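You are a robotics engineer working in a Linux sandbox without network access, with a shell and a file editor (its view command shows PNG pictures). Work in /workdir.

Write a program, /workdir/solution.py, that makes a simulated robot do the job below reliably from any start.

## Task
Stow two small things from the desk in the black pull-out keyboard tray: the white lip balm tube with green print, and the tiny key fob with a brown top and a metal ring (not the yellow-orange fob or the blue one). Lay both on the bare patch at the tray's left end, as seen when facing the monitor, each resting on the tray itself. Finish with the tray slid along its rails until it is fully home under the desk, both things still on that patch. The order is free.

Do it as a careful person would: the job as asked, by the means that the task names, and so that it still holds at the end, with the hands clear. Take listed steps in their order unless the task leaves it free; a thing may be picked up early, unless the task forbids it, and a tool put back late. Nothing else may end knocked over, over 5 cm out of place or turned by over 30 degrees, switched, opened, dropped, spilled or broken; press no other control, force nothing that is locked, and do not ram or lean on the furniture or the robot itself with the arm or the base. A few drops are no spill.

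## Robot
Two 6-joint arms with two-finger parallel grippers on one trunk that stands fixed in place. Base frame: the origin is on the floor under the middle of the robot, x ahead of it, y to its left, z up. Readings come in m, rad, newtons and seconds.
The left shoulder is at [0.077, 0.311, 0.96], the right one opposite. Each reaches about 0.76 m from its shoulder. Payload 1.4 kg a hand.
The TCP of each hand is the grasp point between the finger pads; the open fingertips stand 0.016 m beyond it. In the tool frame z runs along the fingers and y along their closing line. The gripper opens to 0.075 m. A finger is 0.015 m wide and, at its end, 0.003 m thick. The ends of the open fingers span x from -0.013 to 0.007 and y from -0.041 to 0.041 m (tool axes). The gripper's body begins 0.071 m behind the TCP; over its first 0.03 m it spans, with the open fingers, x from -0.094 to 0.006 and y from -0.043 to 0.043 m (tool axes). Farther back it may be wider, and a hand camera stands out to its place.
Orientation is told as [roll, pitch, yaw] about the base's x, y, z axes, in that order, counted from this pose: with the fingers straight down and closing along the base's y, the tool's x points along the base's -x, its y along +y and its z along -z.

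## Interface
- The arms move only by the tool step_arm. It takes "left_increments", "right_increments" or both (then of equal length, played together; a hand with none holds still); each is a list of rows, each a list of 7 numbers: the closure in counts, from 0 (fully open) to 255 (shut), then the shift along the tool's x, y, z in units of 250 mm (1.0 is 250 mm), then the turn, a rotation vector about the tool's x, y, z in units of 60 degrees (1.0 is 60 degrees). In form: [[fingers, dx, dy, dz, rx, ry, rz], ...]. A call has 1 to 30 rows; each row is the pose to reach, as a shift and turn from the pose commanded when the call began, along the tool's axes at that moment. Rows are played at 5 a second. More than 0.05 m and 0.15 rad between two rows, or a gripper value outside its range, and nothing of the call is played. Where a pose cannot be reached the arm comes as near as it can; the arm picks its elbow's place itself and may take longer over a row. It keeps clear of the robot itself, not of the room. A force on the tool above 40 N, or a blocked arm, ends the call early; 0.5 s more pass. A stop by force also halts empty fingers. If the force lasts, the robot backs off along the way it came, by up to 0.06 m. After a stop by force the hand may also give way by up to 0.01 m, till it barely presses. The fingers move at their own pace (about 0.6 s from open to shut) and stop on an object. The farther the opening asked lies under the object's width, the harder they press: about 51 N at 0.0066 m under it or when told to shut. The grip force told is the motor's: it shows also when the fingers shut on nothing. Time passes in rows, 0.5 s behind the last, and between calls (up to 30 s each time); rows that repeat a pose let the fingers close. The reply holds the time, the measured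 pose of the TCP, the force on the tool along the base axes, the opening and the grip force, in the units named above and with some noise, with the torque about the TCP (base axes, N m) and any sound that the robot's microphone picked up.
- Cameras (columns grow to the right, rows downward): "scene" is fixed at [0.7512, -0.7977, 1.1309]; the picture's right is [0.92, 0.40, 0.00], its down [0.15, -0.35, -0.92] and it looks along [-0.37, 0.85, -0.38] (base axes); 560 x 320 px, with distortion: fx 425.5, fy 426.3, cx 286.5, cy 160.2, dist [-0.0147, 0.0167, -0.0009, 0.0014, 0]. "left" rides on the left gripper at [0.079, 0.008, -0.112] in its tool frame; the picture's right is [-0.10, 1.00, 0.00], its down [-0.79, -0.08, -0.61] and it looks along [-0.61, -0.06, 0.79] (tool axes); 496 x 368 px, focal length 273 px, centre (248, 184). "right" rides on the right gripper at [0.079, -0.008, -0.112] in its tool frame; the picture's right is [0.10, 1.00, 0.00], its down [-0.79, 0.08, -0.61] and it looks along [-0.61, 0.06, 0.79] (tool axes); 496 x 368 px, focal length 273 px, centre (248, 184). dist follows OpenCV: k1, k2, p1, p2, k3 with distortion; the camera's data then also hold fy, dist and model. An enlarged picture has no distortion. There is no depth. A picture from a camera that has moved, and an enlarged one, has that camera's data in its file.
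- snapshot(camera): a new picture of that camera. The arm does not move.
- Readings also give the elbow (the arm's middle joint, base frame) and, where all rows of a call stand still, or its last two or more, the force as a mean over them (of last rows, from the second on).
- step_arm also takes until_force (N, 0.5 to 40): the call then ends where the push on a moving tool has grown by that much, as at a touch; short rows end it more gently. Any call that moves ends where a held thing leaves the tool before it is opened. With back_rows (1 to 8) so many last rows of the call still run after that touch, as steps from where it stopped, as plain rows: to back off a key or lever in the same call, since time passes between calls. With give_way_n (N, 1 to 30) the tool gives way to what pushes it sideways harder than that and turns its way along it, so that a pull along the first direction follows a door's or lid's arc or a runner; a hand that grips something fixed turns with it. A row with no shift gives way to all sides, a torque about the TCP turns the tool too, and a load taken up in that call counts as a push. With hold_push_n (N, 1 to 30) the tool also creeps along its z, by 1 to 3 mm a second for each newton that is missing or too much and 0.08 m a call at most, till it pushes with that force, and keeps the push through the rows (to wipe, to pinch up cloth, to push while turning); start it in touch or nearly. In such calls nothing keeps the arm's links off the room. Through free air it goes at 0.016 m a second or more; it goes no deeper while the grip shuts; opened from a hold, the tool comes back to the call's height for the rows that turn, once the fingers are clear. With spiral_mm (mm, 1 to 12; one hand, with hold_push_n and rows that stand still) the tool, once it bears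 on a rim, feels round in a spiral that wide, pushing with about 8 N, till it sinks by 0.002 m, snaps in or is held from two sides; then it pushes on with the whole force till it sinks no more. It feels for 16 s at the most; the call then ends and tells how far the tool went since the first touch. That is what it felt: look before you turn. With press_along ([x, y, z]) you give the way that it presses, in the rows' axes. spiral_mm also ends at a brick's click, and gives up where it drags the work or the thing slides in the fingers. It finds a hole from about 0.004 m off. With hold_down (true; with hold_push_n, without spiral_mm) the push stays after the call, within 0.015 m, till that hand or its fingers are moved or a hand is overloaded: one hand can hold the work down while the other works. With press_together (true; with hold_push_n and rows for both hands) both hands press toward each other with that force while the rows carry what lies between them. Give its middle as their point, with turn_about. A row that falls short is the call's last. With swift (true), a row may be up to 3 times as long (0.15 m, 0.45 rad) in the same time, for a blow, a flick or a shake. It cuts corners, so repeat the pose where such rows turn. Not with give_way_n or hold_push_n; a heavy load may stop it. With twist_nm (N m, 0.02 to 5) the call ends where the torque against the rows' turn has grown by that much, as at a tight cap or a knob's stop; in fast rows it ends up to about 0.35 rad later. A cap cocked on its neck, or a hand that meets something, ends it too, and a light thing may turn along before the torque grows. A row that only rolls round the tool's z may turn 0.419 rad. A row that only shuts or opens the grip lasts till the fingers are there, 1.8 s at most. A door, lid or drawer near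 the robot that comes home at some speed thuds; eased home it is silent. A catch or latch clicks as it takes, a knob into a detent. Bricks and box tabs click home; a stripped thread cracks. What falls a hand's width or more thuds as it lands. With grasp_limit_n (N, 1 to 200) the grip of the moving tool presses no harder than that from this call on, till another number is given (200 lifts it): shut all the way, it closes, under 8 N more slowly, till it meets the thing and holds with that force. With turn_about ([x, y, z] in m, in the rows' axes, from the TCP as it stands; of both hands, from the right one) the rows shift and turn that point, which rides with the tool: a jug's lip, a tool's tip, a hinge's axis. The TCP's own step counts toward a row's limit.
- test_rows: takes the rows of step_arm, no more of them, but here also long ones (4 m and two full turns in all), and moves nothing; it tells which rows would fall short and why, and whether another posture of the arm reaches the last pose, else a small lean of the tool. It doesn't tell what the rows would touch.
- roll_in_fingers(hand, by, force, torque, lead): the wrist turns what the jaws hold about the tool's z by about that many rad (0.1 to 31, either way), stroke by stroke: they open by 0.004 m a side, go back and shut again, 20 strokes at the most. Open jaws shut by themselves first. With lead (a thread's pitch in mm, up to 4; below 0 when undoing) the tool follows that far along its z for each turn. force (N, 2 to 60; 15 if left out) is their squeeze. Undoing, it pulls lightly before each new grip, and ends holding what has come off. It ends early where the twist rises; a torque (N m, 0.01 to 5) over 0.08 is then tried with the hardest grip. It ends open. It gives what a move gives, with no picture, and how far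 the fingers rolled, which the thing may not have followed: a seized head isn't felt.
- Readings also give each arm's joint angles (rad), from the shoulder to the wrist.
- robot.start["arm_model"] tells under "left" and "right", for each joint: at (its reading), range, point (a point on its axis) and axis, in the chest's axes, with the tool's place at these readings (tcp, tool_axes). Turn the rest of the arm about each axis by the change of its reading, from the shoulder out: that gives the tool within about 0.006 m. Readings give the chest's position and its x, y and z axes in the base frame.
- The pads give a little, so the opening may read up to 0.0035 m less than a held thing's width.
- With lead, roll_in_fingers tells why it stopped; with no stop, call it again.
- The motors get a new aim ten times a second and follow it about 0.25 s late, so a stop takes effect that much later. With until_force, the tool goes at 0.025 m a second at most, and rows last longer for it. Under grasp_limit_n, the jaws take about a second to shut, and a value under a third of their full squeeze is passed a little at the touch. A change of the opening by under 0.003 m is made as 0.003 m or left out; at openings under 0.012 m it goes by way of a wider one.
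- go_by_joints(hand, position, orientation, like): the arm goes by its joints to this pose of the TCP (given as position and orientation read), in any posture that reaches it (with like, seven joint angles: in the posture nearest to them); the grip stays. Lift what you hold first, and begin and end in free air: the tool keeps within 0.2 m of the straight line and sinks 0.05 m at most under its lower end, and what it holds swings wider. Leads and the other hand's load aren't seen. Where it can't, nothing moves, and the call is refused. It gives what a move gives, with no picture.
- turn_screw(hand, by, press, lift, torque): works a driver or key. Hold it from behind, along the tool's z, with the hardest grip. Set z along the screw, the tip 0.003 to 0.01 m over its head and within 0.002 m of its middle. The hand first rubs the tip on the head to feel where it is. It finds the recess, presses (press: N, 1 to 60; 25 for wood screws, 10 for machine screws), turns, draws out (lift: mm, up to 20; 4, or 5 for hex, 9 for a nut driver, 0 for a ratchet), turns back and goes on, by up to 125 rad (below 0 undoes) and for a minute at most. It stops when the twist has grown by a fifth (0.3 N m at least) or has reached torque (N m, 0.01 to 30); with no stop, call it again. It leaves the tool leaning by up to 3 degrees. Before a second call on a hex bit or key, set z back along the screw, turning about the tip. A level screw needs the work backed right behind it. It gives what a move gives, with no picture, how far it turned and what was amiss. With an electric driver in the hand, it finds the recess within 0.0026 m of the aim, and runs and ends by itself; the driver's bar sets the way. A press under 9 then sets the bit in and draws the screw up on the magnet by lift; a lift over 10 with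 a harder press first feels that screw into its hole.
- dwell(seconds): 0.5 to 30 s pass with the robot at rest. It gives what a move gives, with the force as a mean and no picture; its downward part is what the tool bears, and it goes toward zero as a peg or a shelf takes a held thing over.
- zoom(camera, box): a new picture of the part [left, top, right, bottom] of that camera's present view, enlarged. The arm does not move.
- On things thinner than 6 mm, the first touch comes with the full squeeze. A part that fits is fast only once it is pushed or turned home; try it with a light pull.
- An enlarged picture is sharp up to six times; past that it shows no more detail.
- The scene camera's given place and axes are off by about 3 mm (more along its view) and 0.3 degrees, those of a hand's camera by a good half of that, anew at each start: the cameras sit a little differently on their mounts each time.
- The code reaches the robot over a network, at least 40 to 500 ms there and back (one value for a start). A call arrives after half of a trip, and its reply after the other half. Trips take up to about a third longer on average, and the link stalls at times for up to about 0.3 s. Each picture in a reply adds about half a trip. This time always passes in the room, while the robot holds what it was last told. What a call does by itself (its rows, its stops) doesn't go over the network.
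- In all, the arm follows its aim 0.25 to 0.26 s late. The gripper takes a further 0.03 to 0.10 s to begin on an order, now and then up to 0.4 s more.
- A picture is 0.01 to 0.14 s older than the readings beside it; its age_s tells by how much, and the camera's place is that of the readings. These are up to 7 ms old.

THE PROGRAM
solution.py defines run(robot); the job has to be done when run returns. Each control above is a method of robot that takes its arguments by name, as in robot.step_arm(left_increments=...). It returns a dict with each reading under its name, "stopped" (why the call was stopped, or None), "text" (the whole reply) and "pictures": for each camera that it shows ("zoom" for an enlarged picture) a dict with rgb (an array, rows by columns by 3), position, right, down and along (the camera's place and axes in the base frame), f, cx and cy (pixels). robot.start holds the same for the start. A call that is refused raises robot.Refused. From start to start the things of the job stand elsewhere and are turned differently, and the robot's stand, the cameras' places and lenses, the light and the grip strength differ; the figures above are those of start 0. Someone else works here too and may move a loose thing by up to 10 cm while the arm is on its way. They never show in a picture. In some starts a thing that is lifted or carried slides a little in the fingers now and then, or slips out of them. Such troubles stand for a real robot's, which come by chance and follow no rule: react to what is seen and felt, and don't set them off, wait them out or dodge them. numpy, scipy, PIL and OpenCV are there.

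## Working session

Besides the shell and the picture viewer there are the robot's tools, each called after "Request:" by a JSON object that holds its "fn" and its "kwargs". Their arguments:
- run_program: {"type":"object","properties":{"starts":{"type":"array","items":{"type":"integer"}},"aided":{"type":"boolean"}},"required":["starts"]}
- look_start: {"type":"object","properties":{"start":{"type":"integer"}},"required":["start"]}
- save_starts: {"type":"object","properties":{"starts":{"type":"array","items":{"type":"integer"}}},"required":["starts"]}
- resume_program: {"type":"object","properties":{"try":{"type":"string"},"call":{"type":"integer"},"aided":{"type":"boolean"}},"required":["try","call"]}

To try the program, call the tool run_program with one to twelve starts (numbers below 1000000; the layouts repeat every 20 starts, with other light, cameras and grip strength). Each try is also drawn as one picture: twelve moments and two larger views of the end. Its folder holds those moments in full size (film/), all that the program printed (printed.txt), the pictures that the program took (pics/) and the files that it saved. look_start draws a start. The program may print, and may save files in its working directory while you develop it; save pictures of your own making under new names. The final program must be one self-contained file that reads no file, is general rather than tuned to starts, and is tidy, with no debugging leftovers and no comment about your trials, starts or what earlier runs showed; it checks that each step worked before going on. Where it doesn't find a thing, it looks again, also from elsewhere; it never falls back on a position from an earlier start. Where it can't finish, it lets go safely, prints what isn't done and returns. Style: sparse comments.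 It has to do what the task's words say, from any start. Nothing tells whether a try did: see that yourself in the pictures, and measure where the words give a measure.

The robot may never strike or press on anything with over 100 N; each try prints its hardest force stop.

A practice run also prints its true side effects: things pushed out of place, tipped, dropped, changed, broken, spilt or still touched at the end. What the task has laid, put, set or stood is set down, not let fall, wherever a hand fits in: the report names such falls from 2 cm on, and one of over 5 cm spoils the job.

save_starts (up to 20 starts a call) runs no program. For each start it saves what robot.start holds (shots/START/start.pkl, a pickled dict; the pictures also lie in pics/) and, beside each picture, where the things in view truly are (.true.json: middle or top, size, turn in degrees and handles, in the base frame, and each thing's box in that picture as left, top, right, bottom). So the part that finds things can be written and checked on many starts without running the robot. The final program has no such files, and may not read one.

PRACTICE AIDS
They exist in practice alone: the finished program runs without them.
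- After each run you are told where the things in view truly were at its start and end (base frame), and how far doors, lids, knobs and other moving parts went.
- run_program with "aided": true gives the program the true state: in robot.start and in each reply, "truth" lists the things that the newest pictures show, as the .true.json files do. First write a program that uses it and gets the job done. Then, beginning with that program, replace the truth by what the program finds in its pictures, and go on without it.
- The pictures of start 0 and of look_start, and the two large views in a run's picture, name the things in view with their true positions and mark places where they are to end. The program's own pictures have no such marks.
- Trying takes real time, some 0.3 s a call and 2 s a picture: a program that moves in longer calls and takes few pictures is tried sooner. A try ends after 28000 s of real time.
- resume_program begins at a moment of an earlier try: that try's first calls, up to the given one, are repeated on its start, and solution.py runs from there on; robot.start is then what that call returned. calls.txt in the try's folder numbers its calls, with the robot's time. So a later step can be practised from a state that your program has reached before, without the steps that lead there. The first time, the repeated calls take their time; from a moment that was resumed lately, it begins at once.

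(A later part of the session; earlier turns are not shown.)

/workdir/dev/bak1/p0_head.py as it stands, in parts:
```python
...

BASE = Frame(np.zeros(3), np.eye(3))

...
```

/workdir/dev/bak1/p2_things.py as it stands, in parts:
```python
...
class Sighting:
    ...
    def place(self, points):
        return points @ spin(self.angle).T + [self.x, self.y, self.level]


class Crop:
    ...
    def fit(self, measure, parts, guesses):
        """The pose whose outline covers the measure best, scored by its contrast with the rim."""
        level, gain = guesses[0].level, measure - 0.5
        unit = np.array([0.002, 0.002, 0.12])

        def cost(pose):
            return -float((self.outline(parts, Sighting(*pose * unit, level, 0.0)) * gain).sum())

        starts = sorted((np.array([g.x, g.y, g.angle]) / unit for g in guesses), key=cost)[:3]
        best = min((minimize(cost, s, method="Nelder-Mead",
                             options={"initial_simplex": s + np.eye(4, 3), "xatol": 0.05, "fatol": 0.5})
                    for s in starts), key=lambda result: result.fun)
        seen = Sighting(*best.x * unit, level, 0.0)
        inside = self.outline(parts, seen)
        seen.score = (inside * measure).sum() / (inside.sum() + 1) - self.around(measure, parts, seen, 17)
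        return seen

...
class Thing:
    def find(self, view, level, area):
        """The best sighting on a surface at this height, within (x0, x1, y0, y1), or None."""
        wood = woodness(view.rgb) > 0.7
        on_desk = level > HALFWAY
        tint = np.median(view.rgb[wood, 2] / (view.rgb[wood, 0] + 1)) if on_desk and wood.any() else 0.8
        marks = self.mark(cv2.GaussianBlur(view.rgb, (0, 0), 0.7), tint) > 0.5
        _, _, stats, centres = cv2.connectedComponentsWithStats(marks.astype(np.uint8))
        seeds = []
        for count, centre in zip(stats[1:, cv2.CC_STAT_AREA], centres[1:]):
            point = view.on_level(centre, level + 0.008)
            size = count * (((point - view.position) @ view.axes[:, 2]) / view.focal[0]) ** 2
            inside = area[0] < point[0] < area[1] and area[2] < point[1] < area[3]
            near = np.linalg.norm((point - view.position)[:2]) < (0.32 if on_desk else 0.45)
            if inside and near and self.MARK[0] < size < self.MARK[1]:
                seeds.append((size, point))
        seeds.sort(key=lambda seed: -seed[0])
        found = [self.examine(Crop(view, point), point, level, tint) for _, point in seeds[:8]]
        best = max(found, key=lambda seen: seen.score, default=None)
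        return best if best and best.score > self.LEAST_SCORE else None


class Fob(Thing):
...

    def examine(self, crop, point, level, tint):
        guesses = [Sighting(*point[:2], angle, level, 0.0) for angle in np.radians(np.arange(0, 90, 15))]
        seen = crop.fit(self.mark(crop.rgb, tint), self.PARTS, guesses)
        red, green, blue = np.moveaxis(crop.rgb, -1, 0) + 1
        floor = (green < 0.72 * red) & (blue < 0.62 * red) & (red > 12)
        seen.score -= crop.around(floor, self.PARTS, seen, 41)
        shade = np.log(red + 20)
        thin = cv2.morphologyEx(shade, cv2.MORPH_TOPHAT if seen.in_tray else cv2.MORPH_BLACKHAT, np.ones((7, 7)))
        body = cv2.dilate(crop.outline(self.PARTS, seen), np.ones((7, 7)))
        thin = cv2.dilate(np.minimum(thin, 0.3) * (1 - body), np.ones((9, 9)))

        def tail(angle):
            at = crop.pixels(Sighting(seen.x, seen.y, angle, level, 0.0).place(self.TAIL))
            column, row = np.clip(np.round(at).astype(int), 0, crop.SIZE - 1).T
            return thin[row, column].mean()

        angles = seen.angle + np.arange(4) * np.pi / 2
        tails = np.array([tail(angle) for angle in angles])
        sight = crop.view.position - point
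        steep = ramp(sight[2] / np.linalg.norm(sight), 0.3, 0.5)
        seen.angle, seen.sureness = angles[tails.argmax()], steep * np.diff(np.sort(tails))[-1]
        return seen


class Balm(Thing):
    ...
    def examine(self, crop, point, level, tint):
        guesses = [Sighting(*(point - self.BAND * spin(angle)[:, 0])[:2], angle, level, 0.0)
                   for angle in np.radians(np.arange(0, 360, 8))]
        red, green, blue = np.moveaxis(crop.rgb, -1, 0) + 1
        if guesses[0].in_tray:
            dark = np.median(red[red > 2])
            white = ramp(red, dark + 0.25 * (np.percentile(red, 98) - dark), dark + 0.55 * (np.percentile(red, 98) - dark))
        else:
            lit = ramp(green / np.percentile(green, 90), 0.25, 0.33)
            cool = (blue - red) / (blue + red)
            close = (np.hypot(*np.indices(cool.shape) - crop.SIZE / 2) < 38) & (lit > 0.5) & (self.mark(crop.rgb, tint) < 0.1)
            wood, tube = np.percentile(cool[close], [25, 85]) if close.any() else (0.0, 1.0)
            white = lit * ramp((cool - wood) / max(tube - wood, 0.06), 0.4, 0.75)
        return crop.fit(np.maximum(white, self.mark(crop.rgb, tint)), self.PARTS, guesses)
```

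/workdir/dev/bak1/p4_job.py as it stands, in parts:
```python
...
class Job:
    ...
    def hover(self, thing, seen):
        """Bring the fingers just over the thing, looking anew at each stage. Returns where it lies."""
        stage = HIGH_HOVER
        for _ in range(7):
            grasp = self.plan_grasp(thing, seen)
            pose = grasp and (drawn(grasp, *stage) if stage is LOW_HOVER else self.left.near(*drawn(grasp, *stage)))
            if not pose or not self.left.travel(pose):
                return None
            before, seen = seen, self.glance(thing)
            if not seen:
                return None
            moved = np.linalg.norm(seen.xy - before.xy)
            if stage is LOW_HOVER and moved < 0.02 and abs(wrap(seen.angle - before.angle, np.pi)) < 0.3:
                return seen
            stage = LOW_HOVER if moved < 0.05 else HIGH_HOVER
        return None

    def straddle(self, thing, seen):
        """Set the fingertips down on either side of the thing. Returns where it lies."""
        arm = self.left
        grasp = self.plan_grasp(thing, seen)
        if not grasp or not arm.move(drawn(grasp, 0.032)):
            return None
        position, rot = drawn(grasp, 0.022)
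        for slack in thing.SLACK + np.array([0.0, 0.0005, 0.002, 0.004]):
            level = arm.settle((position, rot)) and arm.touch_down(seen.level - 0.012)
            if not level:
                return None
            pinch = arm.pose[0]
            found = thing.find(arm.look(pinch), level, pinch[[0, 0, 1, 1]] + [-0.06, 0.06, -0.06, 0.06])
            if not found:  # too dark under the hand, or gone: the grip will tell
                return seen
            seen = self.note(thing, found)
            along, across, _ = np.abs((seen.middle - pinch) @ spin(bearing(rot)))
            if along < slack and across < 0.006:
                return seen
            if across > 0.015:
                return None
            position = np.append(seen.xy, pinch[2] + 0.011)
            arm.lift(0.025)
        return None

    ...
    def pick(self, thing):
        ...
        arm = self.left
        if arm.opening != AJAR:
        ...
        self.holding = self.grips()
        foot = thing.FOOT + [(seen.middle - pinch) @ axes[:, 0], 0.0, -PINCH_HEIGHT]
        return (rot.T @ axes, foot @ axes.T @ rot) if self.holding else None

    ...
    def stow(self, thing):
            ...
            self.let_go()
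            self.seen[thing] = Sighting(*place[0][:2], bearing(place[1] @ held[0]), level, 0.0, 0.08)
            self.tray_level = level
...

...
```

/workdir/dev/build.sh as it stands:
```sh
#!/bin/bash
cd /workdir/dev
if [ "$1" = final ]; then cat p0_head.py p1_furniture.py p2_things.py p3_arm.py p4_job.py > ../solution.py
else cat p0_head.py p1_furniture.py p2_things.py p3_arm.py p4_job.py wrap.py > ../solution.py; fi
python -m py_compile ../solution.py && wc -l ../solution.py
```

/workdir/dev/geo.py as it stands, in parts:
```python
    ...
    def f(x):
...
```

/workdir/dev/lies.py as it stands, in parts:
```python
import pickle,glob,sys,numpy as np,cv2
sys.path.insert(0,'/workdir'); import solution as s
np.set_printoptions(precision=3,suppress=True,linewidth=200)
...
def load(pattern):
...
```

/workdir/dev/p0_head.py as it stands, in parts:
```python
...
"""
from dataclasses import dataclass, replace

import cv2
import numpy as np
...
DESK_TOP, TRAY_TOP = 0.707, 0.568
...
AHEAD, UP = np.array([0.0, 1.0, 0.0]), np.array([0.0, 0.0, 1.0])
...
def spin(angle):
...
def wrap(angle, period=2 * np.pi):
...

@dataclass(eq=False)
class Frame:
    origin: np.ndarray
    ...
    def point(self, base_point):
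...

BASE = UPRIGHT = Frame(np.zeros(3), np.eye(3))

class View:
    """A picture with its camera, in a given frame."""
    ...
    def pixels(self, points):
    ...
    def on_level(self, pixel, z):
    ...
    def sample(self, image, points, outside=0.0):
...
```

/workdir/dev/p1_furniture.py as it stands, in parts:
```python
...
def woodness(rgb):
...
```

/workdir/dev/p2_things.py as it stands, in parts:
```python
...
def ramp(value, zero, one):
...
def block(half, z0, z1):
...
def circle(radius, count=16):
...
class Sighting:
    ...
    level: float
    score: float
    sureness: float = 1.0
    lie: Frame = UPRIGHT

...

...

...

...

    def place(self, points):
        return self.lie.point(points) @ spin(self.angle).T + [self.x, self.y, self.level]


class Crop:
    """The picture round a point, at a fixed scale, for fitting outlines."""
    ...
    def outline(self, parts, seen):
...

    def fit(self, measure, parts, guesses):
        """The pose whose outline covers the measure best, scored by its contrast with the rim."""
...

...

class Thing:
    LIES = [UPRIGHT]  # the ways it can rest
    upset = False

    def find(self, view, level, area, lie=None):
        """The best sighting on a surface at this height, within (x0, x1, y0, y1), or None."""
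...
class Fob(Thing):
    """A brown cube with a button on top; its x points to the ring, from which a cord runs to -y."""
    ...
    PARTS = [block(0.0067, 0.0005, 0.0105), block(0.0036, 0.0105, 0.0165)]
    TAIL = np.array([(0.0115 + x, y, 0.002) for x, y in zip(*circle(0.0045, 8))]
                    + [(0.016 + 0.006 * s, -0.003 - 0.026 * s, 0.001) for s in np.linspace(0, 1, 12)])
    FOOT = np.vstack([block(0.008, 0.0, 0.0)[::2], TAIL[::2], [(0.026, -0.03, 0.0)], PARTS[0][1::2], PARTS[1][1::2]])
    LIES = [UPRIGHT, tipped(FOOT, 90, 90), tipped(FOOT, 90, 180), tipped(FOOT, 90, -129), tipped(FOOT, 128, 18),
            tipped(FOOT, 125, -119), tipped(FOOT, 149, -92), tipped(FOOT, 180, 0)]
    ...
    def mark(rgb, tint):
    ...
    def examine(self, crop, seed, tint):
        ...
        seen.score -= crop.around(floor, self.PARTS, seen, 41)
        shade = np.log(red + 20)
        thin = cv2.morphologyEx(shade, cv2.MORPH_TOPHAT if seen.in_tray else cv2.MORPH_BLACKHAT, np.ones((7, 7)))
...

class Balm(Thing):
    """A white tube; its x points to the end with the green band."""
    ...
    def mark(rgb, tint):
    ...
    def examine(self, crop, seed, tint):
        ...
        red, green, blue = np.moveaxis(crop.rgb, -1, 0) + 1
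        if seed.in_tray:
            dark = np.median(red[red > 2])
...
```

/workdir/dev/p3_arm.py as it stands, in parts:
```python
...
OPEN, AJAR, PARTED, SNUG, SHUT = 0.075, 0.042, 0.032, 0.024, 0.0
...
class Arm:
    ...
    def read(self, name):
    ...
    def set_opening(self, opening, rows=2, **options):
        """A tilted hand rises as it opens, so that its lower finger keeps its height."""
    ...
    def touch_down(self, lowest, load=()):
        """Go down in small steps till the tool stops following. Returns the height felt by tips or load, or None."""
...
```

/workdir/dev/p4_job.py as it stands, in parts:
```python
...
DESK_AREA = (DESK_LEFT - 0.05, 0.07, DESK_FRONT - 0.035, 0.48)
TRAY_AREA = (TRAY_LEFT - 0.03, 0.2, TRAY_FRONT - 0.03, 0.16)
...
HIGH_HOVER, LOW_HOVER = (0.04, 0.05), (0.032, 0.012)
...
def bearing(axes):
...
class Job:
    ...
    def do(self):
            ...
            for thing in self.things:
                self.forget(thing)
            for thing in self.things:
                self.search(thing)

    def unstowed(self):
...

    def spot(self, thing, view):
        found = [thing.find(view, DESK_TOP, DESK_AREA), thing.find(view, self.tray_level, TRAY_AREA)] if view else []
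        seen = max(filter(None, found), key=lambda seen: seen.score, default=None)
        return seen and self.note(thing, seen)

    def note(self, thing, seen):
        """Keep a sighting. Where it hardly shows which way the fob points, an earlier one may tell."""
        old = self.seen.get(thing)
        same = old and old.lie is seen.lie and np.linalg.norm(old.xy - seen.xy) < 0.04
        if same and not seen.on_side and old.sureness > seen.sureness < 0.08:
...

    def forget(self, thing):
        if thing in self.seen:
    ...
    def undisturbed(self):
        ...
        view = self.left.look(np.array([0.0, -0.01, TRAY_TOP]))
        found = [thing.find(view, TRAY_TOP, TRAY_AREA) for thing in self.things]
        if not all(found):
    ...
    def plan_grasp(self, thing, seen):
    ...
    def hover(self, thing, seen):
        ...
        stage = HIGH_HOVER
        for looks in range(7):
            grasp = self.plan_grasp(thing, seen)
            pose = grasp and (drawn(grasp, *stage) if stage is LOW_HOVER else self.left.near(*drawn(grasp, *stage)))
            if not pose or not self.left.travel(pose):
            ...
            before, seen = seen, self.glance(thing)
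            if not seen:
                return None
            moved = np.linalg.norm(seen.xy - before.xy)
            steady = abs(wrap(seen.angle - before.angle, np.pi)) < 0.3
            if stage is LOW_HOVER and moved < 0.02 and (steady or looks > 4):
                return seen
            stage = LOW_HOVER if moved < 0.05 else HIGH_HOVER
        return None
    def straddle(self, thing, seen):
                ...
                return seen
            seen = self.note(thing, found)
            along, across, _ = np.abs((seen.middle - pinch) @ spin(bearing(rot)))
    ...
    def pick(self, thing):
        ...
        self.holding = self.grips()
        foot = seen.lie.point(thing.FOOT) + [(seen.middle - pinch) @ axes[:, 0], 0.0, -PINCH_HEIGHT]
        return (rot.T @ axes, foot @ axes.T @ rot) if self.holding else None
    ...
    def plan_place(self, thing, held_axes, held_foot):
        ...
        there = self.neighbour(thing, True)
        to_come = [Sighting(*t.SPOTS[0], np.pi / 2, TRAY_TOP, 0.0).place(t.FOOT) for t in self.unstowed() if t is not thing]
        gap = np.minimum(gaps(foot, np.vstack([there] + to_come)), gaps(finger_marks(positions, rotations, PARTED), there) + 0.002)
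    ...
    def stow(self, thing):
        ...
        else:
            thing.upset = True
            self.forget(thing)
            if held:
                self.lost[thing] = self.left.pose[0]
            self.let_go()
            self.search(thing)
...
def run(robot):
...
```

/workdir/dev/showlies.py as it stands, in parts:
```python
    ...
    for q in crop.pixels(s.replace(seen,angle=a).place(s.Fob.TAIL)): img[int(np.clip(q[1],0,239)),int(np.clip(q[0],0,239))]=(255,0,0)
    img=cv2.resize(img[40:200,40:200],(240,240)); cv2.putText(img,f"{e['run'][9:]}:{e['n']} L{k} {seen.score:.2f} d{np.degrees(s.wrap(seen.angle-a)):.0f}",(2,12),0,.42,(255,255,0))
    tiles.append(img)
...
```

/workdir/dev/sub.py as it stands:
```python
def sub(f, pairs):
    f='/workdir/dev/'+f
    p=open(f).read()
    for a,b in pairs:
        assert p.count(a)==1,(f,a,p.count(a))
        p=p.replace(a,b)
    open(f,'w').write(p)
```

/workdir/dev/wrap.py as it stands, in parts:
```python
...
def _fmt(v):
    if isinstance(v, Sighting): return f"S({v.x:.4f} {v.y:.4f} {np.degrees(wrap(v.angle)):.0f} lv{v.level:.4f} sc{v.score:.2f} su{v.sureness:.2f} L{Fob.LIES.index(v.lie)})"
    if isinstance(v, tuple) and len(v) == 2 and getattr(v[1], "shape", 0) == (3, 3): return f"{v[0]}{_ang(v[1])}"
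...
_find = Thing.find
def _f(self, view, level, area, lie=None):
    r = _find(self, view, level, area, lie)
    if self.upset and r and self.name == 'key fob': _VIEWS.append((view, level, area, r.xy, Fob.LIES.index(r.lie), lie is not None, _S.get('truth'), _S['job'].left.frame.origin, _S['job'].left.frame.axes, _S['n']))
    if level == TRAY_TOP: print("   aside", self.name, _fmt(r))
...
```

View /tmp/m.png

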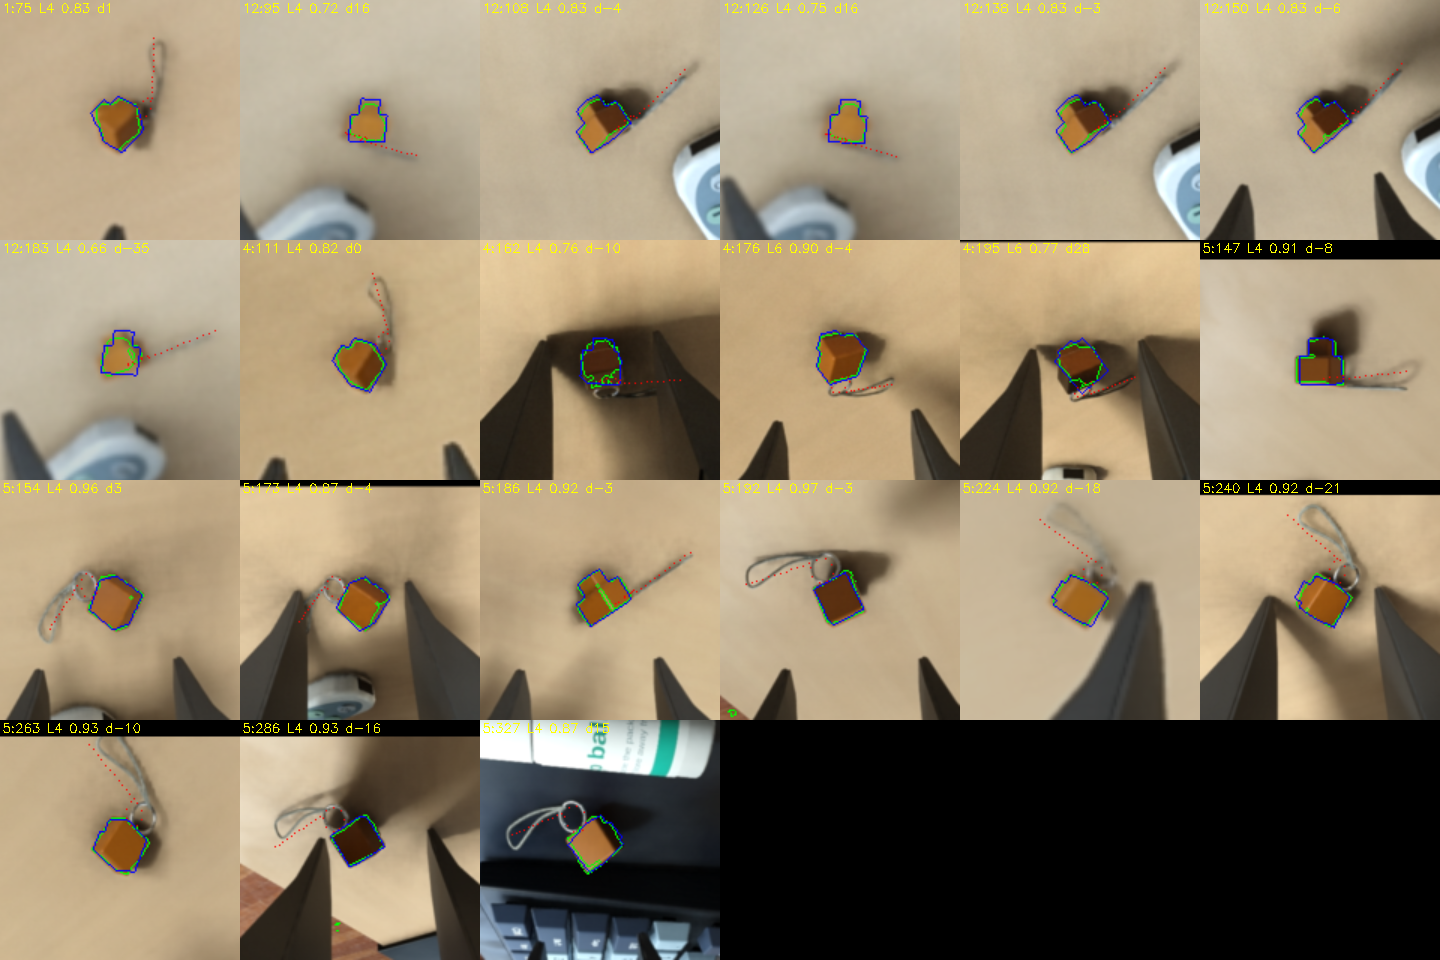

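```bash
cd /workdir; cat > /tmp/w.py <<'EOF'
import sys; sys.path.insert(0,'dev')
from lies import *
D=load('runs/017*'); sel=[e for e in D if e['true'] and e['true'][0]==0 and e['k']==0]
tiles=[]
for e in sel[:8]:
    v=e['view']; crop=s.Crop(v,np.append(e['xy'],e['level']+.008)); k,_,p,a,_=e['true']
    wood=s.woodness(v.rgb)>.7; tint=np.median(v.rgb[wood,2]/(v.rgb[wood,0]+1))
    seen=crop.fit(s.Fob.mark(crop.rgb,tint),s.Fob.PARTS,[s.Sighting(*e['xy'],a,e['level'],0)]); seen.angle=a
    X,Y=np.meshgrid(np.arange(-10,35,.125)/1000,np.arange(10,-35,-.125)/1000)
    img=v.sample(v.rgb,seen.place(np.stack([X,Y,X*0+.0015],-1)))
    img=np.clip(img*(200/np.percentile(img,90)),0,255).astype(np.uint8).copy()
    for x in range(-10,35,5):
        for y in range(10,-35,-5): cv2.circle(img,((x+10)*8,(10-y)*8),3 if x==y==0 else 1,(255,0,0),-1)
    cv2.putText(img,f"{e['run'][9:]}:{e['n']}",(2,352),0,.42,(255,255,0)); tiles.append(img)
while len(tiles)%4: tiles.append(tiles[0]*0)
cv2.imwrite('/tmp/m.png',np.vstack([np.hstack(tiles[i:i+4]) for i in range(0,len(tiles),4)])[...,::-1])
EOF
python /tmp/w.py
```

```text
(no output)
```

View /tmp/m.png

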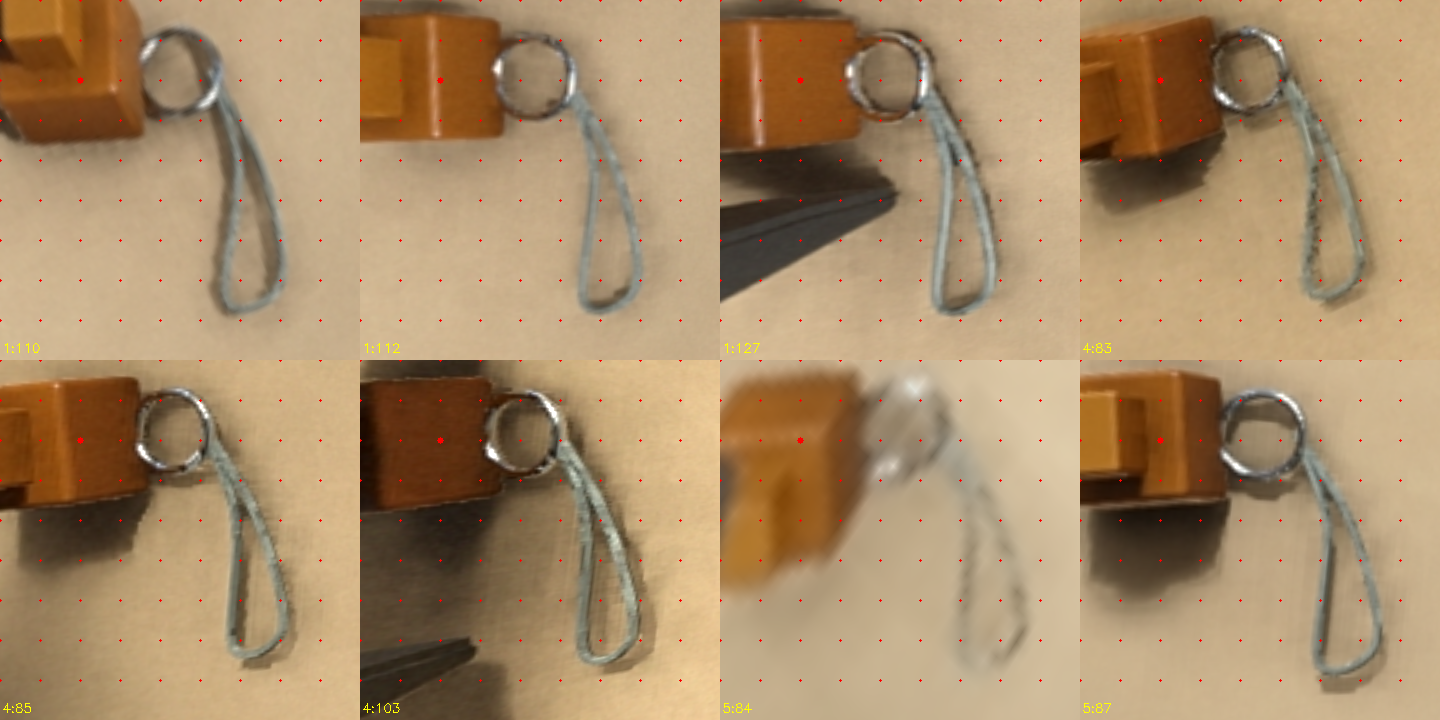

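```bash
cd /workdir; cat > /tmp/x.py <<'EOF'
import sys,time; sys.path.insert(0,'dev')
from lies import *
from dataclasses import replace
from scipy.optimize import minimize
D=[e for e in load('runs/017*') if e['true']]
RING=[(0.012+x,0.0005+y,0.0015) for x,y in zip(*s.circle(0.0046,10))]
K=np.array([(16.5,-1.5),(20,-9),(19,-18),(18.7,-26),(21,-28.5),(24.5,-26.5),(25.5,-22),(23.5,-13),(20,-6)])/1000
t=np.arange(0,8.01,.5); LOOP=np.column_stack([np.interp(t,range(9),K[:,0]),np.interp(t,range(9),K[:,1]),0*t+.0015])
WIRE=np.vstack([RING,LOOP]); ALL=np.vstack([WIRE,*s.Fob.PARTS])
def lie(down):
    up=-np.array(down,float); up/=np.linalg.norm(up)
    y=np.array([0,1.,0]) if abs(up[1])<.9 else np.array([1.,0,0])
    x=np.cross(y,up); x/=np.linalg.norm(x); axes=np.column_stack([x,np.cross(up,x),up]); hold=np.array([0,0,.007])
    return s.Frame(hold+((ALL-hold)@up).min()*up,axes)
DOWNS=[(0,0,-1),(.71,.3,.64),(.53,.03,.85),(.02,-.48,.88),(0,1,0),(-1,0,0),(-.63,-.77,0),(-.4,-.72,.57),(0,0,1)]
LIES=[lie(d) for d in DOWNS]
def wiremap(crop,in_tray,mode):
    r,g,b=np.moveaxis(crop.rgb,-1,0)+20; k=np.ones((7,7))
    if in_tray: m=cv2.morphologyEx(np.log(r),cv2.MORPH_TOPHAT,k)/.3
    elif mode==0: m=cv2.morphologyEx(np.log(r),cv2.MORPH_BLACKHAT,k)/.3
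    else: m=cv2.morphologyEx(np.log(b/r),cv2.MORPH_TOPHAT,k)/.15
    return np.clip(m,0,1)
def solve(e,mode,W,dil):
    v=e['view']; crop=s.Crop(v,np.append(e['xy'],e['level']+.008))
    wood=s.woodness(v.rgb)>.7; tint=np.median(v.rgb[wood,2]/(v.rgb[wood,0]+1)) if wood.any() and e['level']>.65 else .8
    m=s.Fob.mark(crop.rgb,tint)
    base=crop.fit(m,s.Fob.PARTS,[s.Sighting(*e['xy'],a,e['level'],0) for a in np.radians(np.arange(0,90,15))])
    body=crop.outline(s.Fob.PARTS,base); area=body.sum()
    w=wiremap(crop,e['level']<.65,mode)*(1-cv2.dilate(np.maximum(body*0,m),np.ones((5,5))))
    w=cv2.GaussianBlur(cv2.dilate(w,np.ones((dil,dil))),(0,0),1.5); gain=(m-.5)/area*2
    def cost(p,l):
        seen=s.Sighting(*p*unit,e['level'],0,lie=l); o=crop.outline(s.Fob.PARTS,seen)
        c,r=np.clip(np.round(crop.pixels(seen.place(WIRE))).astype(int),0,239).T
        return -float((o*gain).sum()+W*w[r,c].mean())
    unit=np.array([.002,.002,.12]); cen=crop.pixels(base.place(np.array([0,0,.0065]))); px=(cen-crop.offset)/crop.scale
    res=[]
    for k,l in enumerate(LIES):
        c=l.point(np.array([0,0,.0065])); P=v.on_level(px,e['level']+c[2])
        G=[np.append(P[:2]-(s.spin(a)@c)[:2],a)/unit for a in np.radians(np.arange(0,360,10))]
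        g=min(G,key=lambda g:cost(g,l))
        r=minimize(cost,g,args=(l,),method='Nelder-Mead',options={'initial_simplex':g+.5*np.eye(4,3),'xatol':.1,'fatol':.005})
        res.append((r.fun,k,r.x*unit))
    return res
def truth(e):
    k,_,p,a,up=e['true']; R=s.spin(a)@s.Fob.LIES[k].axes.T
    kk=int(np.argmax([l.axes[:,2]@up for l in LIES])); y=R[:,1]; return kk,np.arctan2(y[1],y[0])-np.pi/2
if __name__=='__main__':
  for mode,W,dil in eval(sys.argv[1]):
    t0=time.time(); out=[]
    for e in D:
        res=solve(e,mode,W,dil); f,k,p=min(res,key=lambda r:r[0]); kk,a=truth(e)
        out.append((e['run'][9:],e['n'],e['fixed'],kk,k,round(np.degrees(s.wrap(p[2]-a,np.pi))),round(res[kk][0]-f,2)))
    bad=[o for o in out if abs(o[5])>20]
    print(mode,W,dil,'n',len(out),'lie ok',sum(o[3]==o[4] for o in out),'angle bad',len(bad),f'{(time.time()-t0)/len(D):.2f}s'); print('  ',[o for o in out if o[3]!=o[4] or abs(o[5])>20] if len(sys.argv)>2 else '')
EOF
python /tmp/x.py '[(0,.5,3),(1,.5,3),(1,1,3),(1,1,1),(0,1,3)]'
```

```text
0 0.5 3 n 76 lie ok 69 angle bad 4 0.12s
   
1 0.5 3 n 76 lie ok 67 angle bad 7 0.12s
   
1 1 3 n 76 lie ok 64 angle bad 8 0.12s
   
1 1 1 n 76 lie ok 64 angle bad 9 0.12s
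   
0 1 3 n 76 lie ok 70 angle bad 4 0.12s
   
```

```bash
cd /workdir; python /tmp/x.py '[(0,.7,3),(0,.7,1),(0,.7,5)]' v
```

```text
0 0.7 3 n 76 lie ok 70 angle bad 4 0.11s
   [('1', 136, False, 1, 7, -28, np.float64(0.06)), ('12', 183, False, 1, 7, 20, np.float64(0.02)), ('12', 192, False, 1, 7, 21, np.float64(0.02)), ('4', 80, False, 0, 7, 67, np.float64(0.05)), ('5', 143, False, 1, 4, 79, np.float64(0.01)), ('5', 300, True, 2, 1, -10, np.float64(0.05))]
0 0.7 1 n 76 lie ok 67 angle bad 7 0.10s
   [('1', 107, False, 0, 7, -15, np.float64(0.01)), ('1', 136, False, 1, 7, -28, np.float64(0.08)), ('12', 165, True, 1, 7, 29, np.float64(0.02)), ('12', 183, False, 1, 7, 69, np.float64(0.02)), ('12', 192, False, 1, 7, 68, np.float64(0.02)), ('4', 80, False, 0, 7, 68, np.float64(0.07)), ('4', 195, True, 3, 3, 26, np.float64(0.0)), ('5', 143, False, 1, 4, 79, np.float64(0.01)), ('5', 286, True, 2, 1, -14, np.float64(0.02)), ('5', 300, True, 2, 1, -12, np.float64(0.08))]
0 0.7 5 n 76 lie ok 70 angle bad 3 0.11s
   [('1', 136, False, 1, 7, -29, np.float64(0.04)), ('12', 183, False, 1, 7, 17, np.float64(0.03)), ('12', 192, False, 1, 5, 65, np.float64(0.03)), ('4', 80, False, 0, 3, -69, np.float64(0.03)), ('5', 143, False, 1, 2, 3, np.float64(0.01)), ('5', 300, True, 2, 1, -12, np.float64(0.03))]
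```

```bash
cd /workdir/dev; cat evalfind.py | head -60; cp bak1/p0_head.py bak1/p2_things.py bak1/p4_job.py . ; cat > /tmp/e.py <<'EOF'
from sub import sub
import re
sub('p0_head.py', [("from dataclasses import dataclass", "from dataclasses import dataclass, replace"),
("@dataclass\nclass Frame:", "@dataclass(eq=False)\nclass Frame:"),
("BASE = Frame(np.zeros(3), np.eye(3))", "BASE = UPRIGHT = Frame(np.zeros(3), np.eye(3))")])
src=open('p2_things.py').read()
a=src.index('        shade = np.log(red + 20)'); b=src.index('class Balm(Thing):')
src=src[:a]+'''        return self.orient(crop, orange, seen, known) if seen.score > self.LEAST_SCORE else seen

    def orient(self, crop, orange, seen, known):
        """Ring and cord tell how the cube lies and which way it points. In doubt it lies as was known."""
        shade = np.log(crop.rgb[..., 0] + 20)
        thin = cv2.morphologyEx(shade, cv2.MORPH_TOPHAT if seen.in_tray else cv2.MORPH_BLACKHAT, np.ones((7, 7)))
        thin = np.minimum(thin / 0.3, 1) * (1 - cv2.dilate(orange, np.ones((5, 5))))
        thin = cv2.GaussianBlur(cv2.dilate(thin, np.ones((3, 3))), (0, 0), 1.5)
        sight = crop.view.position - seen.middle
        steep = ramp(sight[2] / np.linalg.norm(sight), 0.3, 0.5)
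        known = known if known and np.linalg.norm(known.middle - seen.middle) < 0.04 else None

        def support(pose):
            column, row = np.clip(np.round(crop.pixels(pose.place(self.WIRE))).astype(int), 0, crop.SIZE - 1).T
            same = known is not None and known.lie is pose.lie and abs(wrap(known.angle - pose.angle)) < 0.6
            return 0.7 * steep * thin[row, column].mean() + 0.1 * same

        def fit(lie):
            xy = crop.view.on_level(crop.view.pixels(seen.place(self.HOLD)), seen.level + lie.point(self.HOLD)[2])[:2]
            guesses = [Sighting(*xy, angle, seen.level, lie=lie) for angle in np.radians(np.arange(0, 360, 10))]
            return crop.fit(orange, self.PARTS, guesses, support)

        best = max(map(fit, self.LIES if self.upset else [UPRIGHT]), key=lambda pose: pose.score + support(pose))
        return replace(best, score=seen.score)


'''+src[b:]
open('p2_things.py','w').write(src)
sub('p2_things.py', [
("""@dataclass
class Sighting:""", '''def resting(points, hold, down):
    """The surface's frame, in that of a thing with this side down: under the hold, its y the way to close the jaws."""
    up = -np.array(down) / np.linalg.norm(down)
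    x = np.cross([0, 1, 0] if abs(up[1]) < 0.9 else [1, 0, 0], up)
    x /= np.linalg.norm(x)
    return Frame(hold + ((points - hold) @ up).min() * up, np.column_stack([x, np.cross(up, x), up]))


@dataclass
class Sighting:'''),
("    score: float\n    sureness: float = 1.0\n", "    score: float = 0.0\n    lie: Frame = UPRIGHT\n"),
("        return points @ spin(self.angle)", "        return self.lie.point(points) @ spin(self.angle)"),
("def fit(self, measure, parts, guesses):", "def fit(self, measure, parts, guesses, support=lambda pose: 0.0):"),
("""        level, gain = guesses[0].level, measure - 0.5
        unit = np.array([0.002, 0.002, 0.12])

        def cost(pose):
            return -float((self.outline(parts, Sighting(*pose * unit, level, 0.0)) * gain).sum())
""", """        gain, area = measure - 0.5, self.outline(parts, guesses[0]).sum()
        unit = np.array([0.002, 0.002, 0.12])

        def pose(values):
            return Sighting(*values * unit, guesses[0].level, lie=guesses[0].lie)

        def cost(values):
            return -float((self.outline(parts, pose(values)) * gain).sum() + area / 2 * support(pose(values)))
"""),
("        seen = Sighting(*best.x * unit, level, 0.0)\n", "        seen = pose(best.x)\n"),
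('''class Thing:
    def find(self, view, level, area):
''', '''class Thing:
    upset = False  # it may have been dropped or knocked over

    def find(self, view, level, area, known=None):
'''),
("self.examine(Crop(view, point), point, level, tint) for", "self.examine(Crop(view, point), Sighting(*point[:2], 0.0, level), tint, known) for"),
("""    TAIL = np.array([(0.0115 + x, y, 0.002) for x, y in zip(*circle(0.0045, 8))]
                    + [(0.016 + 0.006 * s, -0.003 - 0.026 * s, 0.001) for s in np.linspace(0, 1, 12)])
    FOOT = np.vstack([block(0.008, 0.0, 0.0)[::2], TAIL[::2], [(0.026, -0.03, 0.0)]])
""", """    CORD = [(0.0165, -0.0015), (0.02, -0.009), (0.019, -0.018), (0.0187, -0.026), (0.021, -0.0285),
            (0.0245, -0.0265), (0.0255, -0.022), (0.0235, -0.013), (0.02, -0.006)]
    WIRE = np.array([(0.012 + x, y, 0.0015) for x, y in zip(*circle(0.0046, 10))]
                    + [(x, y, 0.0015) for a, b in zip(CORD, CORD[1:]) for x, y in (a, np.add(a, b) / 2)])
    FOOT = np.vstack([block(0.0075, 0.0, 0.0105), PARTS[1][1::2], WIRE[::2]])
    HOLD = 0.007 * UP
    LIES = [UPRIGHT, *map(partial(resting, FOOT, HOLD), [
        (0.71, 0.3, 0.64), (0.53, 0.03, 0.85), (0.02, -0.48, 0.88), (-0.4, -0.72, 0.57), (-0.63, -0.77, 0.0),
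        (0.0, 1.0, 0.0), (-1.0, 0.0, 0.0), (0.0, 0.0, 1.0)])]
"""),
("""    def examine(self, crop, point, level, tint):
        guesses = [Sighting(*point[:2], angle, level, 0.0) for angle in np.radians(np.arange(0, 90, 15))]
        seen = crop.fit(self.mark(crop.rgb, tint), self.PARTS, guesses)
""", """    def examine(self, crop, seed, tint, known):
        orange = self.mark(crop.rgb, tint)
        seen = crop.fit(orange, self.PARTS, [replace(seed, angle=angle) for angle in np.radians(np.arange(0, 90, 15))])
"""),
("""    def examine(self, crop, point, level, tint):
        guesses = [Sighting(*(point - self.BAND * spin(angle)[:, 0])[:2], angle, level, 0.0)
                   for angle in np.radians(np.arange(0, 360, 8))]
""", """    def examine(self, crop, seed, tint, _known):
        guesses = [Sighting(*seed.xy - self.BAND * spin(angle)[:2, 0], angle, seed.level)
                   for angle in np.radians(np.arange(0, 360, 8))]
"""),
("if guesses[0].in_tray:", "if seed.in_tray:"),
])
sub('p0_head.py', [("from dataclasses import dataclass, replace\n", "from dataclasses import dataclass, replace\nfrom functools import partial\n")])
src=open('p4_job.py').read()
a=src.index('    def spot(self'); b=src.index('    def forget(self')
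src=src[:a]+'''    def spot(self, thing, view):
        surfaces = [(DESK_TOP, DESK_AREA), (self.tray_level, TRAY_AREA)] if view else []
        found = [thing.find(view, *surface, self.seen.get(thing)) for surface in surfaces]
        seen = max(filter(None, found), key=lambda seen: seen.score, default=None)
        if seen:
            self.seen[thing] = seen
        return seen

'''+src[b:]
open('p4_job.py','w').write(src)
sub('p4_job.py', [
("""        if not seen:
            return None
        pinch, rot = arm.pose
        axes =""", """        if not seen:
            return None
        if abs(arm.pose[1][2, 1]) > 0.15:  # a tilted hand gets lower once its fingers are nearly shut
            arm.set_opening(SNUG)
            arm.touch_down(seen.level - 0.012)
        pinch, rot = arm.pose
        axes ="""),
("""        for _ in range(7):
            grasp = self.plan_grasp(thing, seen)
""", """        for looks in range(7):
            grasp = self.plan_grasp(thing, seen)
"""),
("""            if stage is LOW_HOVER and moved < 0.02 and abs(wrap(seen.angle - before.angle, np.pi)) < 0.3:
""", """            steady = abs(wrap(seen.angle - before.angle, np.pi)) < 0.3
            if stage is LOW_HOVER and moved < 0.02 and (steady or looks > 4):
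"""),
("pinch[[0, 0, 1, 1]] + [-0.06, 0.06, -0.06, 0.06])", "pinch[[0, 0, 1, 1]] + [-0.06, 0.06, -0.06, 0.06], seen)"),
("seen = self.note(thing, found)", "seen = self.seen[thing] = found"),
("foot = thing.FOOT + [(seen.middle", "foot = seen.lie.point(thing.FOOT) + [(seen.middle"),
("np.pi / 2, TRAY_TOP, 0.0).place", "np.pi / 2, TRAY_TOP).place"),
("thing.find(view, TRAY_TOP, TRAY_AREA) for", "thing.find(view, TRAY_TOP, TRAY_AREA, self.seen[thing]) for"),
("""bearing(place[1] @ held[0]), level, 0.0, 0.08)""", """bearing(place[1] @ held[0]), level, lie=self.seen[thing].lie)"""),
("""        else:
            self.forget(thing)
            if held:
""", """        else:
            thing.upset = True
            self.forget(thing)
            if held:
"""),
])
sub('wrap.py', [(" su{v.sureness:.2f}", ""), ("def _f(self, view, level, area, lie=None):\n    r = _find(self, view, level, area, lie)", "def _f(self, view, level, area, known=None):\n    r = _find(self, view, level, area, known)"),
("if self.upset and r and self.name", "if r and self.name"), ("lie is not None, _S", "area[1] - area[0] < 0.13, _S")])
EOF
PYTHONPATH=. python /tmp/e.py && ./build.sh; cat bak1/p0_head.py bak1/p1_furniture.py bak1/p2_things.py > /tmp/oldsol.py
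```

```text
exec(open('/workdir/dev/lib.py').read())
import pickle,glob,sys
from multiprocessing import Pool
def T(tr,name):
    for x in tr or []:
        if x['name']==name and 'centre' in x: return x
def one(run):
    n=int(run.split('start')[1])%20; L=pickle.load(open(run+'/log.pkl','rb')); F=trueframe(n); out=[]; last={}
    for i,(nm,kw,r,fr) in enumerate(L):
        for k in ("brown key fob's button",'lip balm','brown key fob'):
            if T(r.get('truth'),k) is not None: last[k]=T(r['truth'],k)
        if nm not in('snapshot','zoom'): continue
        pic=list(r['pictures'].values())[0]; v=View(pic,F)
        for th,k in((Fob(),"brown key fob's button"),(Balm(),'lip balm')):
            if k not in last: continue
            p=F.point(last[k]['centre'])
            for lv,area in((DESK_TOP,DESK_AREA),(TRAY_TOP,TRAY_AREA)):
                cands=[]; ex=th.examine
                def spy(*a): cands.append(ex(*a)); return cands[-1]
                th.examine=spy; th.find(v,lv,area); del th.examine
                for s in cands:
                    da=round(np.degrees(wrap(s.angle-np.radians(last['brown key fob']['yaw']-45)))) if th.name=='key fob' and 'brown key fob' in last else 0
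                    if s.score>0.35: out.append((run[-11:],i,th.name,lv,round(float(s.score),2),da,round(float(s.sureness),3),int(1000*np.linalg.norm(s.middle-p)),s.xy.round(3)))
    return out
if __name__=='__main__':
    runs=[r for a in sys.argv[1:] for r in glob.glob(a) if glob.glob(r+'/log.pkl')]
    res=sum(Pool(2).map(one,runs),[])
    for nm in('key fob','lip balm'):
        for lv in(DESK_TOP,TRAY_TOP):
            t=[x for x in res if x[2]==nm and x[3]==lv and x[7]<76]; f=[x for x in res if x[2]==nm and x[3]==lv and x[7]>=76]
            if t: print(nm,lv,'true',len(t),'score pct',np.percentile([x[4] for x in t],[0,5,20,50]),'sure',np.percentile([x[6] for x in t if abs(x[5])<35],[0,5,20,50]))
            for x in [x for x in t if abs(x[5])>20][:12]: print('   dir',x)
            for x in sorted(t,key=lambda x:x[4])[:4]: print('   low',x)
            for x in sorted(f,key=lambda x:-x[4])[:4]: print('   false',x)Traceback (most recent call last):
  File "/tmp/e.py", line 116, in <module>
    sub('p4_job.py', [
    ~~~^^^^^^^^^^^^^^^
    ("""        if not seen:
    ^^^^^^^^^^^^^^^^^^^^^^^^
    ...<31 lines>...
    """),
    ^^^^^
    ])
    ^^
  File "/workdir/dev/sub.py", line 5, in sub
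    assert p.count(a)==1,(f,a,p.count(a))
           ^^^^^^^^^^^^^
AssertionError: ('/workdir/dev/p4_job.py', '        if not seen:\n            return None\n        pinch, rot = arm.pose\n        axes =', 0)
```

```bash
cd /workdir/dev; cp bak1/p0_head.py bak1/p2_things.py bak1/p4_job.py . ; python - <<'EOF'
s=open('/tmp/e.py').read()
a=s.index('("""        if not seen:\n            return None\n        pinch'); b=s.index('("""        for _ in range(7):')
open('/tmp/e.py','w').write(s[:a]+s[b:])
EOF
PYTHONPATH=. python /tmp/e.py && ./build.sh; cat lib.py | head -30
cat > cmpfob.py <<'EOF'
import sys,pickle,glob,numpy as np,time
sys.path[:0]=['/workdir','/tmp','/workdir/dev']
import solution as s, oldsol as o
from multiprocessing import Pool
def T(tr,name):
    for x in tr or []:
        if x['name']==name and 'centre' in x: return x
def one(run):
    L=pickle.load(open(run+'/log.pkl','rb')); out=[]; last={}; known=None; old=None
    for i,(nm,kw,r,fr) in enumerate(L):
        for k in ("brown key fob's button",'brown key fob'):
            if T(r.get('truth'),k) is not None: last[k]=T(r['truth'],k)
        if nm not in('snapshot','zoom') or len(last)<2: continue
        pic=list(r['pictures'].values())[0]; F=s.Frame(*fr); v=s.View(pic,F)
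        p=F.point(last["brown key fob's button"]['centre']); f=last['brown key fob']
        if f['tilt']>10: continue
        lv,area=(s.DESK_TOP,s.DESK_AREA) if p[2]>.65 else (s.TRAY_TOP+.005,s.TRAY_AREA)
        a=o.Fob().find(v,lv,area)
        if a is None or np.linalg.norm(a.middle-p)>.06: continue
        fob=s.Fob(); b=fob.find(v,lv,area); c=fob.find(v,lv,area,known); known=c
        fob.upset=True; t=time.time(); d=fob.find(v,lv,area,known); t=time.time()-t
        if old and old.sureness>a.sureness<.08 and np.linalg.norm(old.xy-a.xy)<.04: a.angle,a.sureness=old.angle+s.wrap(a.angle-old.angle,np.pi/2),old.sureness
        old=a
        true=np.radians(f['yaw']-90)-np.arctan2(F.axes[1,0],F.axes[0,0])
        out.append((run[-11:],i,[round(np.degrees(s.wrap(x.angle-true))) for x in(a,b,c,d)],round(1000*np.linalg.norm(a.xy-c.xy),1),s.Fob.LIES.index(d.lie),lv,t))
    return out
if __name__=='__main__':
    res=sum(Pool(2).map(one,[r for a in sys.argv[1:] for r in sorted(glob.glob(a))]),[])
    A=np.abs([r[2] for r in res]); print(len(res),'median',np.median(A,0),'p90',np.percentile(A,90,axis=0),'bad',(A>20).sum(0),'dxy',np.percentile([r[3] for r in res],[50,90,100]),'lie wrong',sum(r[4]>0 for r in res),'t',np.mean([r[6] for r in res]))
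    for r in res:
        if abs(r[2][2])>15 or r[3]>2 or r[4]: print(r[:6])
EOF
cd ..; python dev/cmpfob.py 'runs/012*' 'runs/013*' 'runs/015*' | head -50
```

```text
1263 ../solution.py
import sys; sys.path.insert(0,'/workdir/dev')
import glob
for _f in sorted(glob.glob('/workdir/dev/p[0-4]_*.py')): exec(compile(open(_f).read(),_f,'exec'))
import geo
np.set_printoptions(precision=4,suppress=True,linewidth=160)
class Fake:
    class Refused(Exception): pass
    def __init__(s,n): s.start=geo.load(n)
def trueframe(n):
    O=geo.origin(n); return BASE.shifted(O[0],O[1],-np.pi/4)multiprocessing.pool.RemoteTraceback: 
"""
Traceback (most recent call last):
  File "/workdir/dev/cmpfob.py", line 19, in one
    if a is None or np.linalg.norm(a.middle-p)>.06: continue
                                   ^^^^^^^^
  File "/tmp/oldsol.py", line 201, in middle
    return np.array([self.x, self.y, self.level + PINCH_HEIGHT])
                                                  ^^^^^^^^^^^^
NameError: name 'PINCH_HEIGHT' is not defined
"""

The above exception was the direct cause of the following exception:

Traceback (most recent call last):
  File "/workdir/dev/cmpfob.py", line 28, in <module>
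    res=sum(Pool(2).map(one,[r for a in sys.argv[1:] for r in sorted(glob.glob(a))]),[])
            ~~~~~~~~~~~^^^^^^^^^^^^^^^^^^^^^^^^^^^^^^^^^^^^^^^^^^^^^^^^^^^^^^^^^^^^^
NameError: name 'PINCH_HEIGHT' is not defined
```

```bash
cd /workdir; cat dev/bak1/p3_arm.py >> /tmp/oldsol.py; python dev/cmpfob.py 'runs/012*' 'runs/013*' 'runs/015*' | head -50
```

```text
multiprocessing.pool.RemoteTraceback: 
"""
Traceback (most recent call last):
  File "/workdir/dev/cmpfob.py", line 20, in one
    fob=s.Fob(); b=fob.find(v,lv,area); c=fob.find(v,lv,area,known); known=c
                   ~~~~~~~~^^^^^^^^^^^
  File "/workdir/solution.py", line 1211, in _f
    if r and self.name == 'key fob': _VIEWS.append((view, level, area, r.xy, Fob.LIES.index(r.lie), area[1] - area[0] < 0.13, _S.get('truth'), _S['job'].left.frame.origin, _S['job'].left.frame.axes, _S['n']))
                                                                                                                                               ~~^^^^^^^
KeyError: 'job'
"""

The above exception was the direct cause of the following exception:

Traceback (most recent call last):
  File "/workdir/dev/cmpfob.py", line 28, in <module>
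    res=sum(Pool(2).map(one,[r for a in sys.argv[1:] for r in sorted(glob.glob(a))]),[])
            ~~~~~~~~~~~^^^^^^^^^^^^^^^^^^^^^^^^^^^^^^^^^^^^^^^^^^^^^^^^^^^^^^^^^^^^^
KeyError: 'job'
```

```bash
cd /workdir; cat >> dev/build.sh <<'EOF'
cat p0_head.py p1_furniture.py p2_things.py p3_arm.py p4_job.py > /tmp/cursol.py
EOF
dev/build.sh; sed -i 's/import solution as s/import cursol as s/' dev/cmpfob.py;  sed -i "s#sys.path.insert(0,'/workdir'); import solution as s#sys.path.insert(0,'/tmp'); import cursol as s#" dev/lies.py; python dev/cmpfob.py 'runs/012*' 'runs/013*' 'runs/015*' | head -50
```

```text
1263 ../solution.py
196 median [3.  3.5 3.  4.5] p90 [12.  9.  9. 95.] bad [ 9  7  3 54] dxy [0.4 1.1 3.3] lie wrong 54 t 0.2852377380643572
('012_start11', 6, [-12, -9, -9, -9], np.float64(3.3), 0, 0.707)
('012_start12', 60, [17, -163, -163, 162], np.float64(0.2), 4, 0.707)
('012_start15', 56, [4, 5, 5, 81], np.float64(0.3), 4, 0.707)
('012_start15', 71, [98, 98, 11, 104], np.float64(0.1), 3, 0.707)
('012_start15', 93, [5, 5, 5, 70], np.float64(0.0), 4, 0.573)
('012_start15', 116, [3, 2, 2, 77], np.float64(0.8), 4, 0.573)
('012_start18', 67, [-4, 0, 0, 76], np.float64(0.3), 4, 0.707)
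('012_start18', 87, [0, -2, -2, 65], np.float64(0.3), 4, 0.573)
('012_start18', 111, [1, -6, -6, 73], np.float64(1.2), 4, 0.573)
('012_start36', 10, [35, -144, -144, 174], np.float64(0.1), 4, 0.707)
('012_start36', 183, [2, 5, 5, 83], np.float64(1.6), 4, 0.573)
('012_start36', 252, [6, 8, 8, 85], np.float64(1.1), 4, 0.573)
('012_start36', 330, [4, 9, 9, 82], np.float64(2.2), 4, 0.573)
('012_start36', 361, [2, 3, 3, 108], np.float64(2.2), 3, 0.573)
('012_start36', 403, [10, 17, 17, 88], np.float64(1.0), 4, 0.573)
('012_start36', 435, [-17, 4, 4, 4], np.float64(2.2), 0, 0.573)
('/012_start8', 64, [6, -173, 5, 99], np.float64(0.1), 3, 0.707)
('/012_start8', 97, [-4, 3, 3, 102], np.float64(2.0), 3, 0.573)
('/012_start8', 100, [2, 2, 2, 102], np.float64(1.4), 3, 0.573)
('/012_start8', 102, [0, 1, 1, 103], np.float64(1.0), 3, 0.573)
('/012_start8', 116, [3, 11, 11, 106], np.float64(0.5), 3, 0.573)
('/012_start8', 135, [5, 6, 6, 101], np.float64(0.2), 3, 0.573)
('/012_start8', 161, [-9, 5, 5, 80], np.float64(0.5), 4, 0.573)
('013_start40', 49, [0, 3, 3, 80], np.float64(0.5), 4, 0.707)
('013_start40', 51, [3, 3, 3, 75], np.float64(0.0), 4, 0.707)
('013_start40', 65, [5, 12, 12, 99], np.float64(0.5), 3, 0.707)
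('013_start40', 76, [5, 10, 10, 97], np.float64(0.3), 3, 0.707)
('013_start40', 97, [5, 8, 8, 97], np.float64(0.9), 3, 0.573)
('013_start40', 150, [2, 1, 1, 80], np.float64(0.1), 4, 0.573)
('013_start42', 56, [19, 12, 12, -106], np.float64(0.5), 4, 0.707)
('013_start42', 60, [0, -1, -1, 76], np.float64(0.5), 4, 0.707)
('013_start42', 74, [-14, 4, 4, 99], np.float64(1.1), 3, 0.707)
('013_start42', 85, [-2, 4, 4, 76], np.float64(0.6), 4, 0.707)
('013_start42', 107, [-1, -1, -1, 77], np.float64(0.3), 4, 0.573)
('013_start42', 131, [-2, -1, -1, 76], np.float64(0.3), 4, 0.573)
('013_start42', 168, [-2, -1, -1, 78], np.float64(0.4), 4, 0.573)
('013_start45', 6, [-2, -4, -4, 35], np.float64(0.2), 4, 0.707)
('013_start45', 23, [-23, -5, -5, 66], np.float64(2.0), 4, 0.707)
('013_start45', 40, [-13, -5, -5, 73], np.float64(0.6), 4, 0.707)
('013_start46', 91, [-5, -6, -6, 68], np.float64(0.4), 4, 0.573)
('013_start46', 117, [-7, -9, -9, 70], np.float64(0.4), 4, 0.573)
('013_start76', 10, [35, -144, -144, 175], np.float64(0.3), 4, 0.707)
('/015_start0', 50, [-1, 1, 1, 80], np.float64(0.5), 4, 0.707)
('/015_start0', 52, [3, 5, 5, 73], np.float64(0.2), 4, 0.707)
('/015_start0', 66, [7, 12, 10, 104], np.float64(0.3), 3, 0.707)
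('/015_start0', 77, [1, 9, 9, 105], np.float64(0.1), 3, 0.707)
('/015_start0', 96, [9, 8, 8, 97], np.float64(0.3), 3, 0.573)
('/015_start0', 99, [-2, 1, 1, 83], np.float64(1.0), 4, 0.573)
('/015_start0', 114, [-39, 5, 5, 112], np.float64(1.0), 3, 0.573)
```

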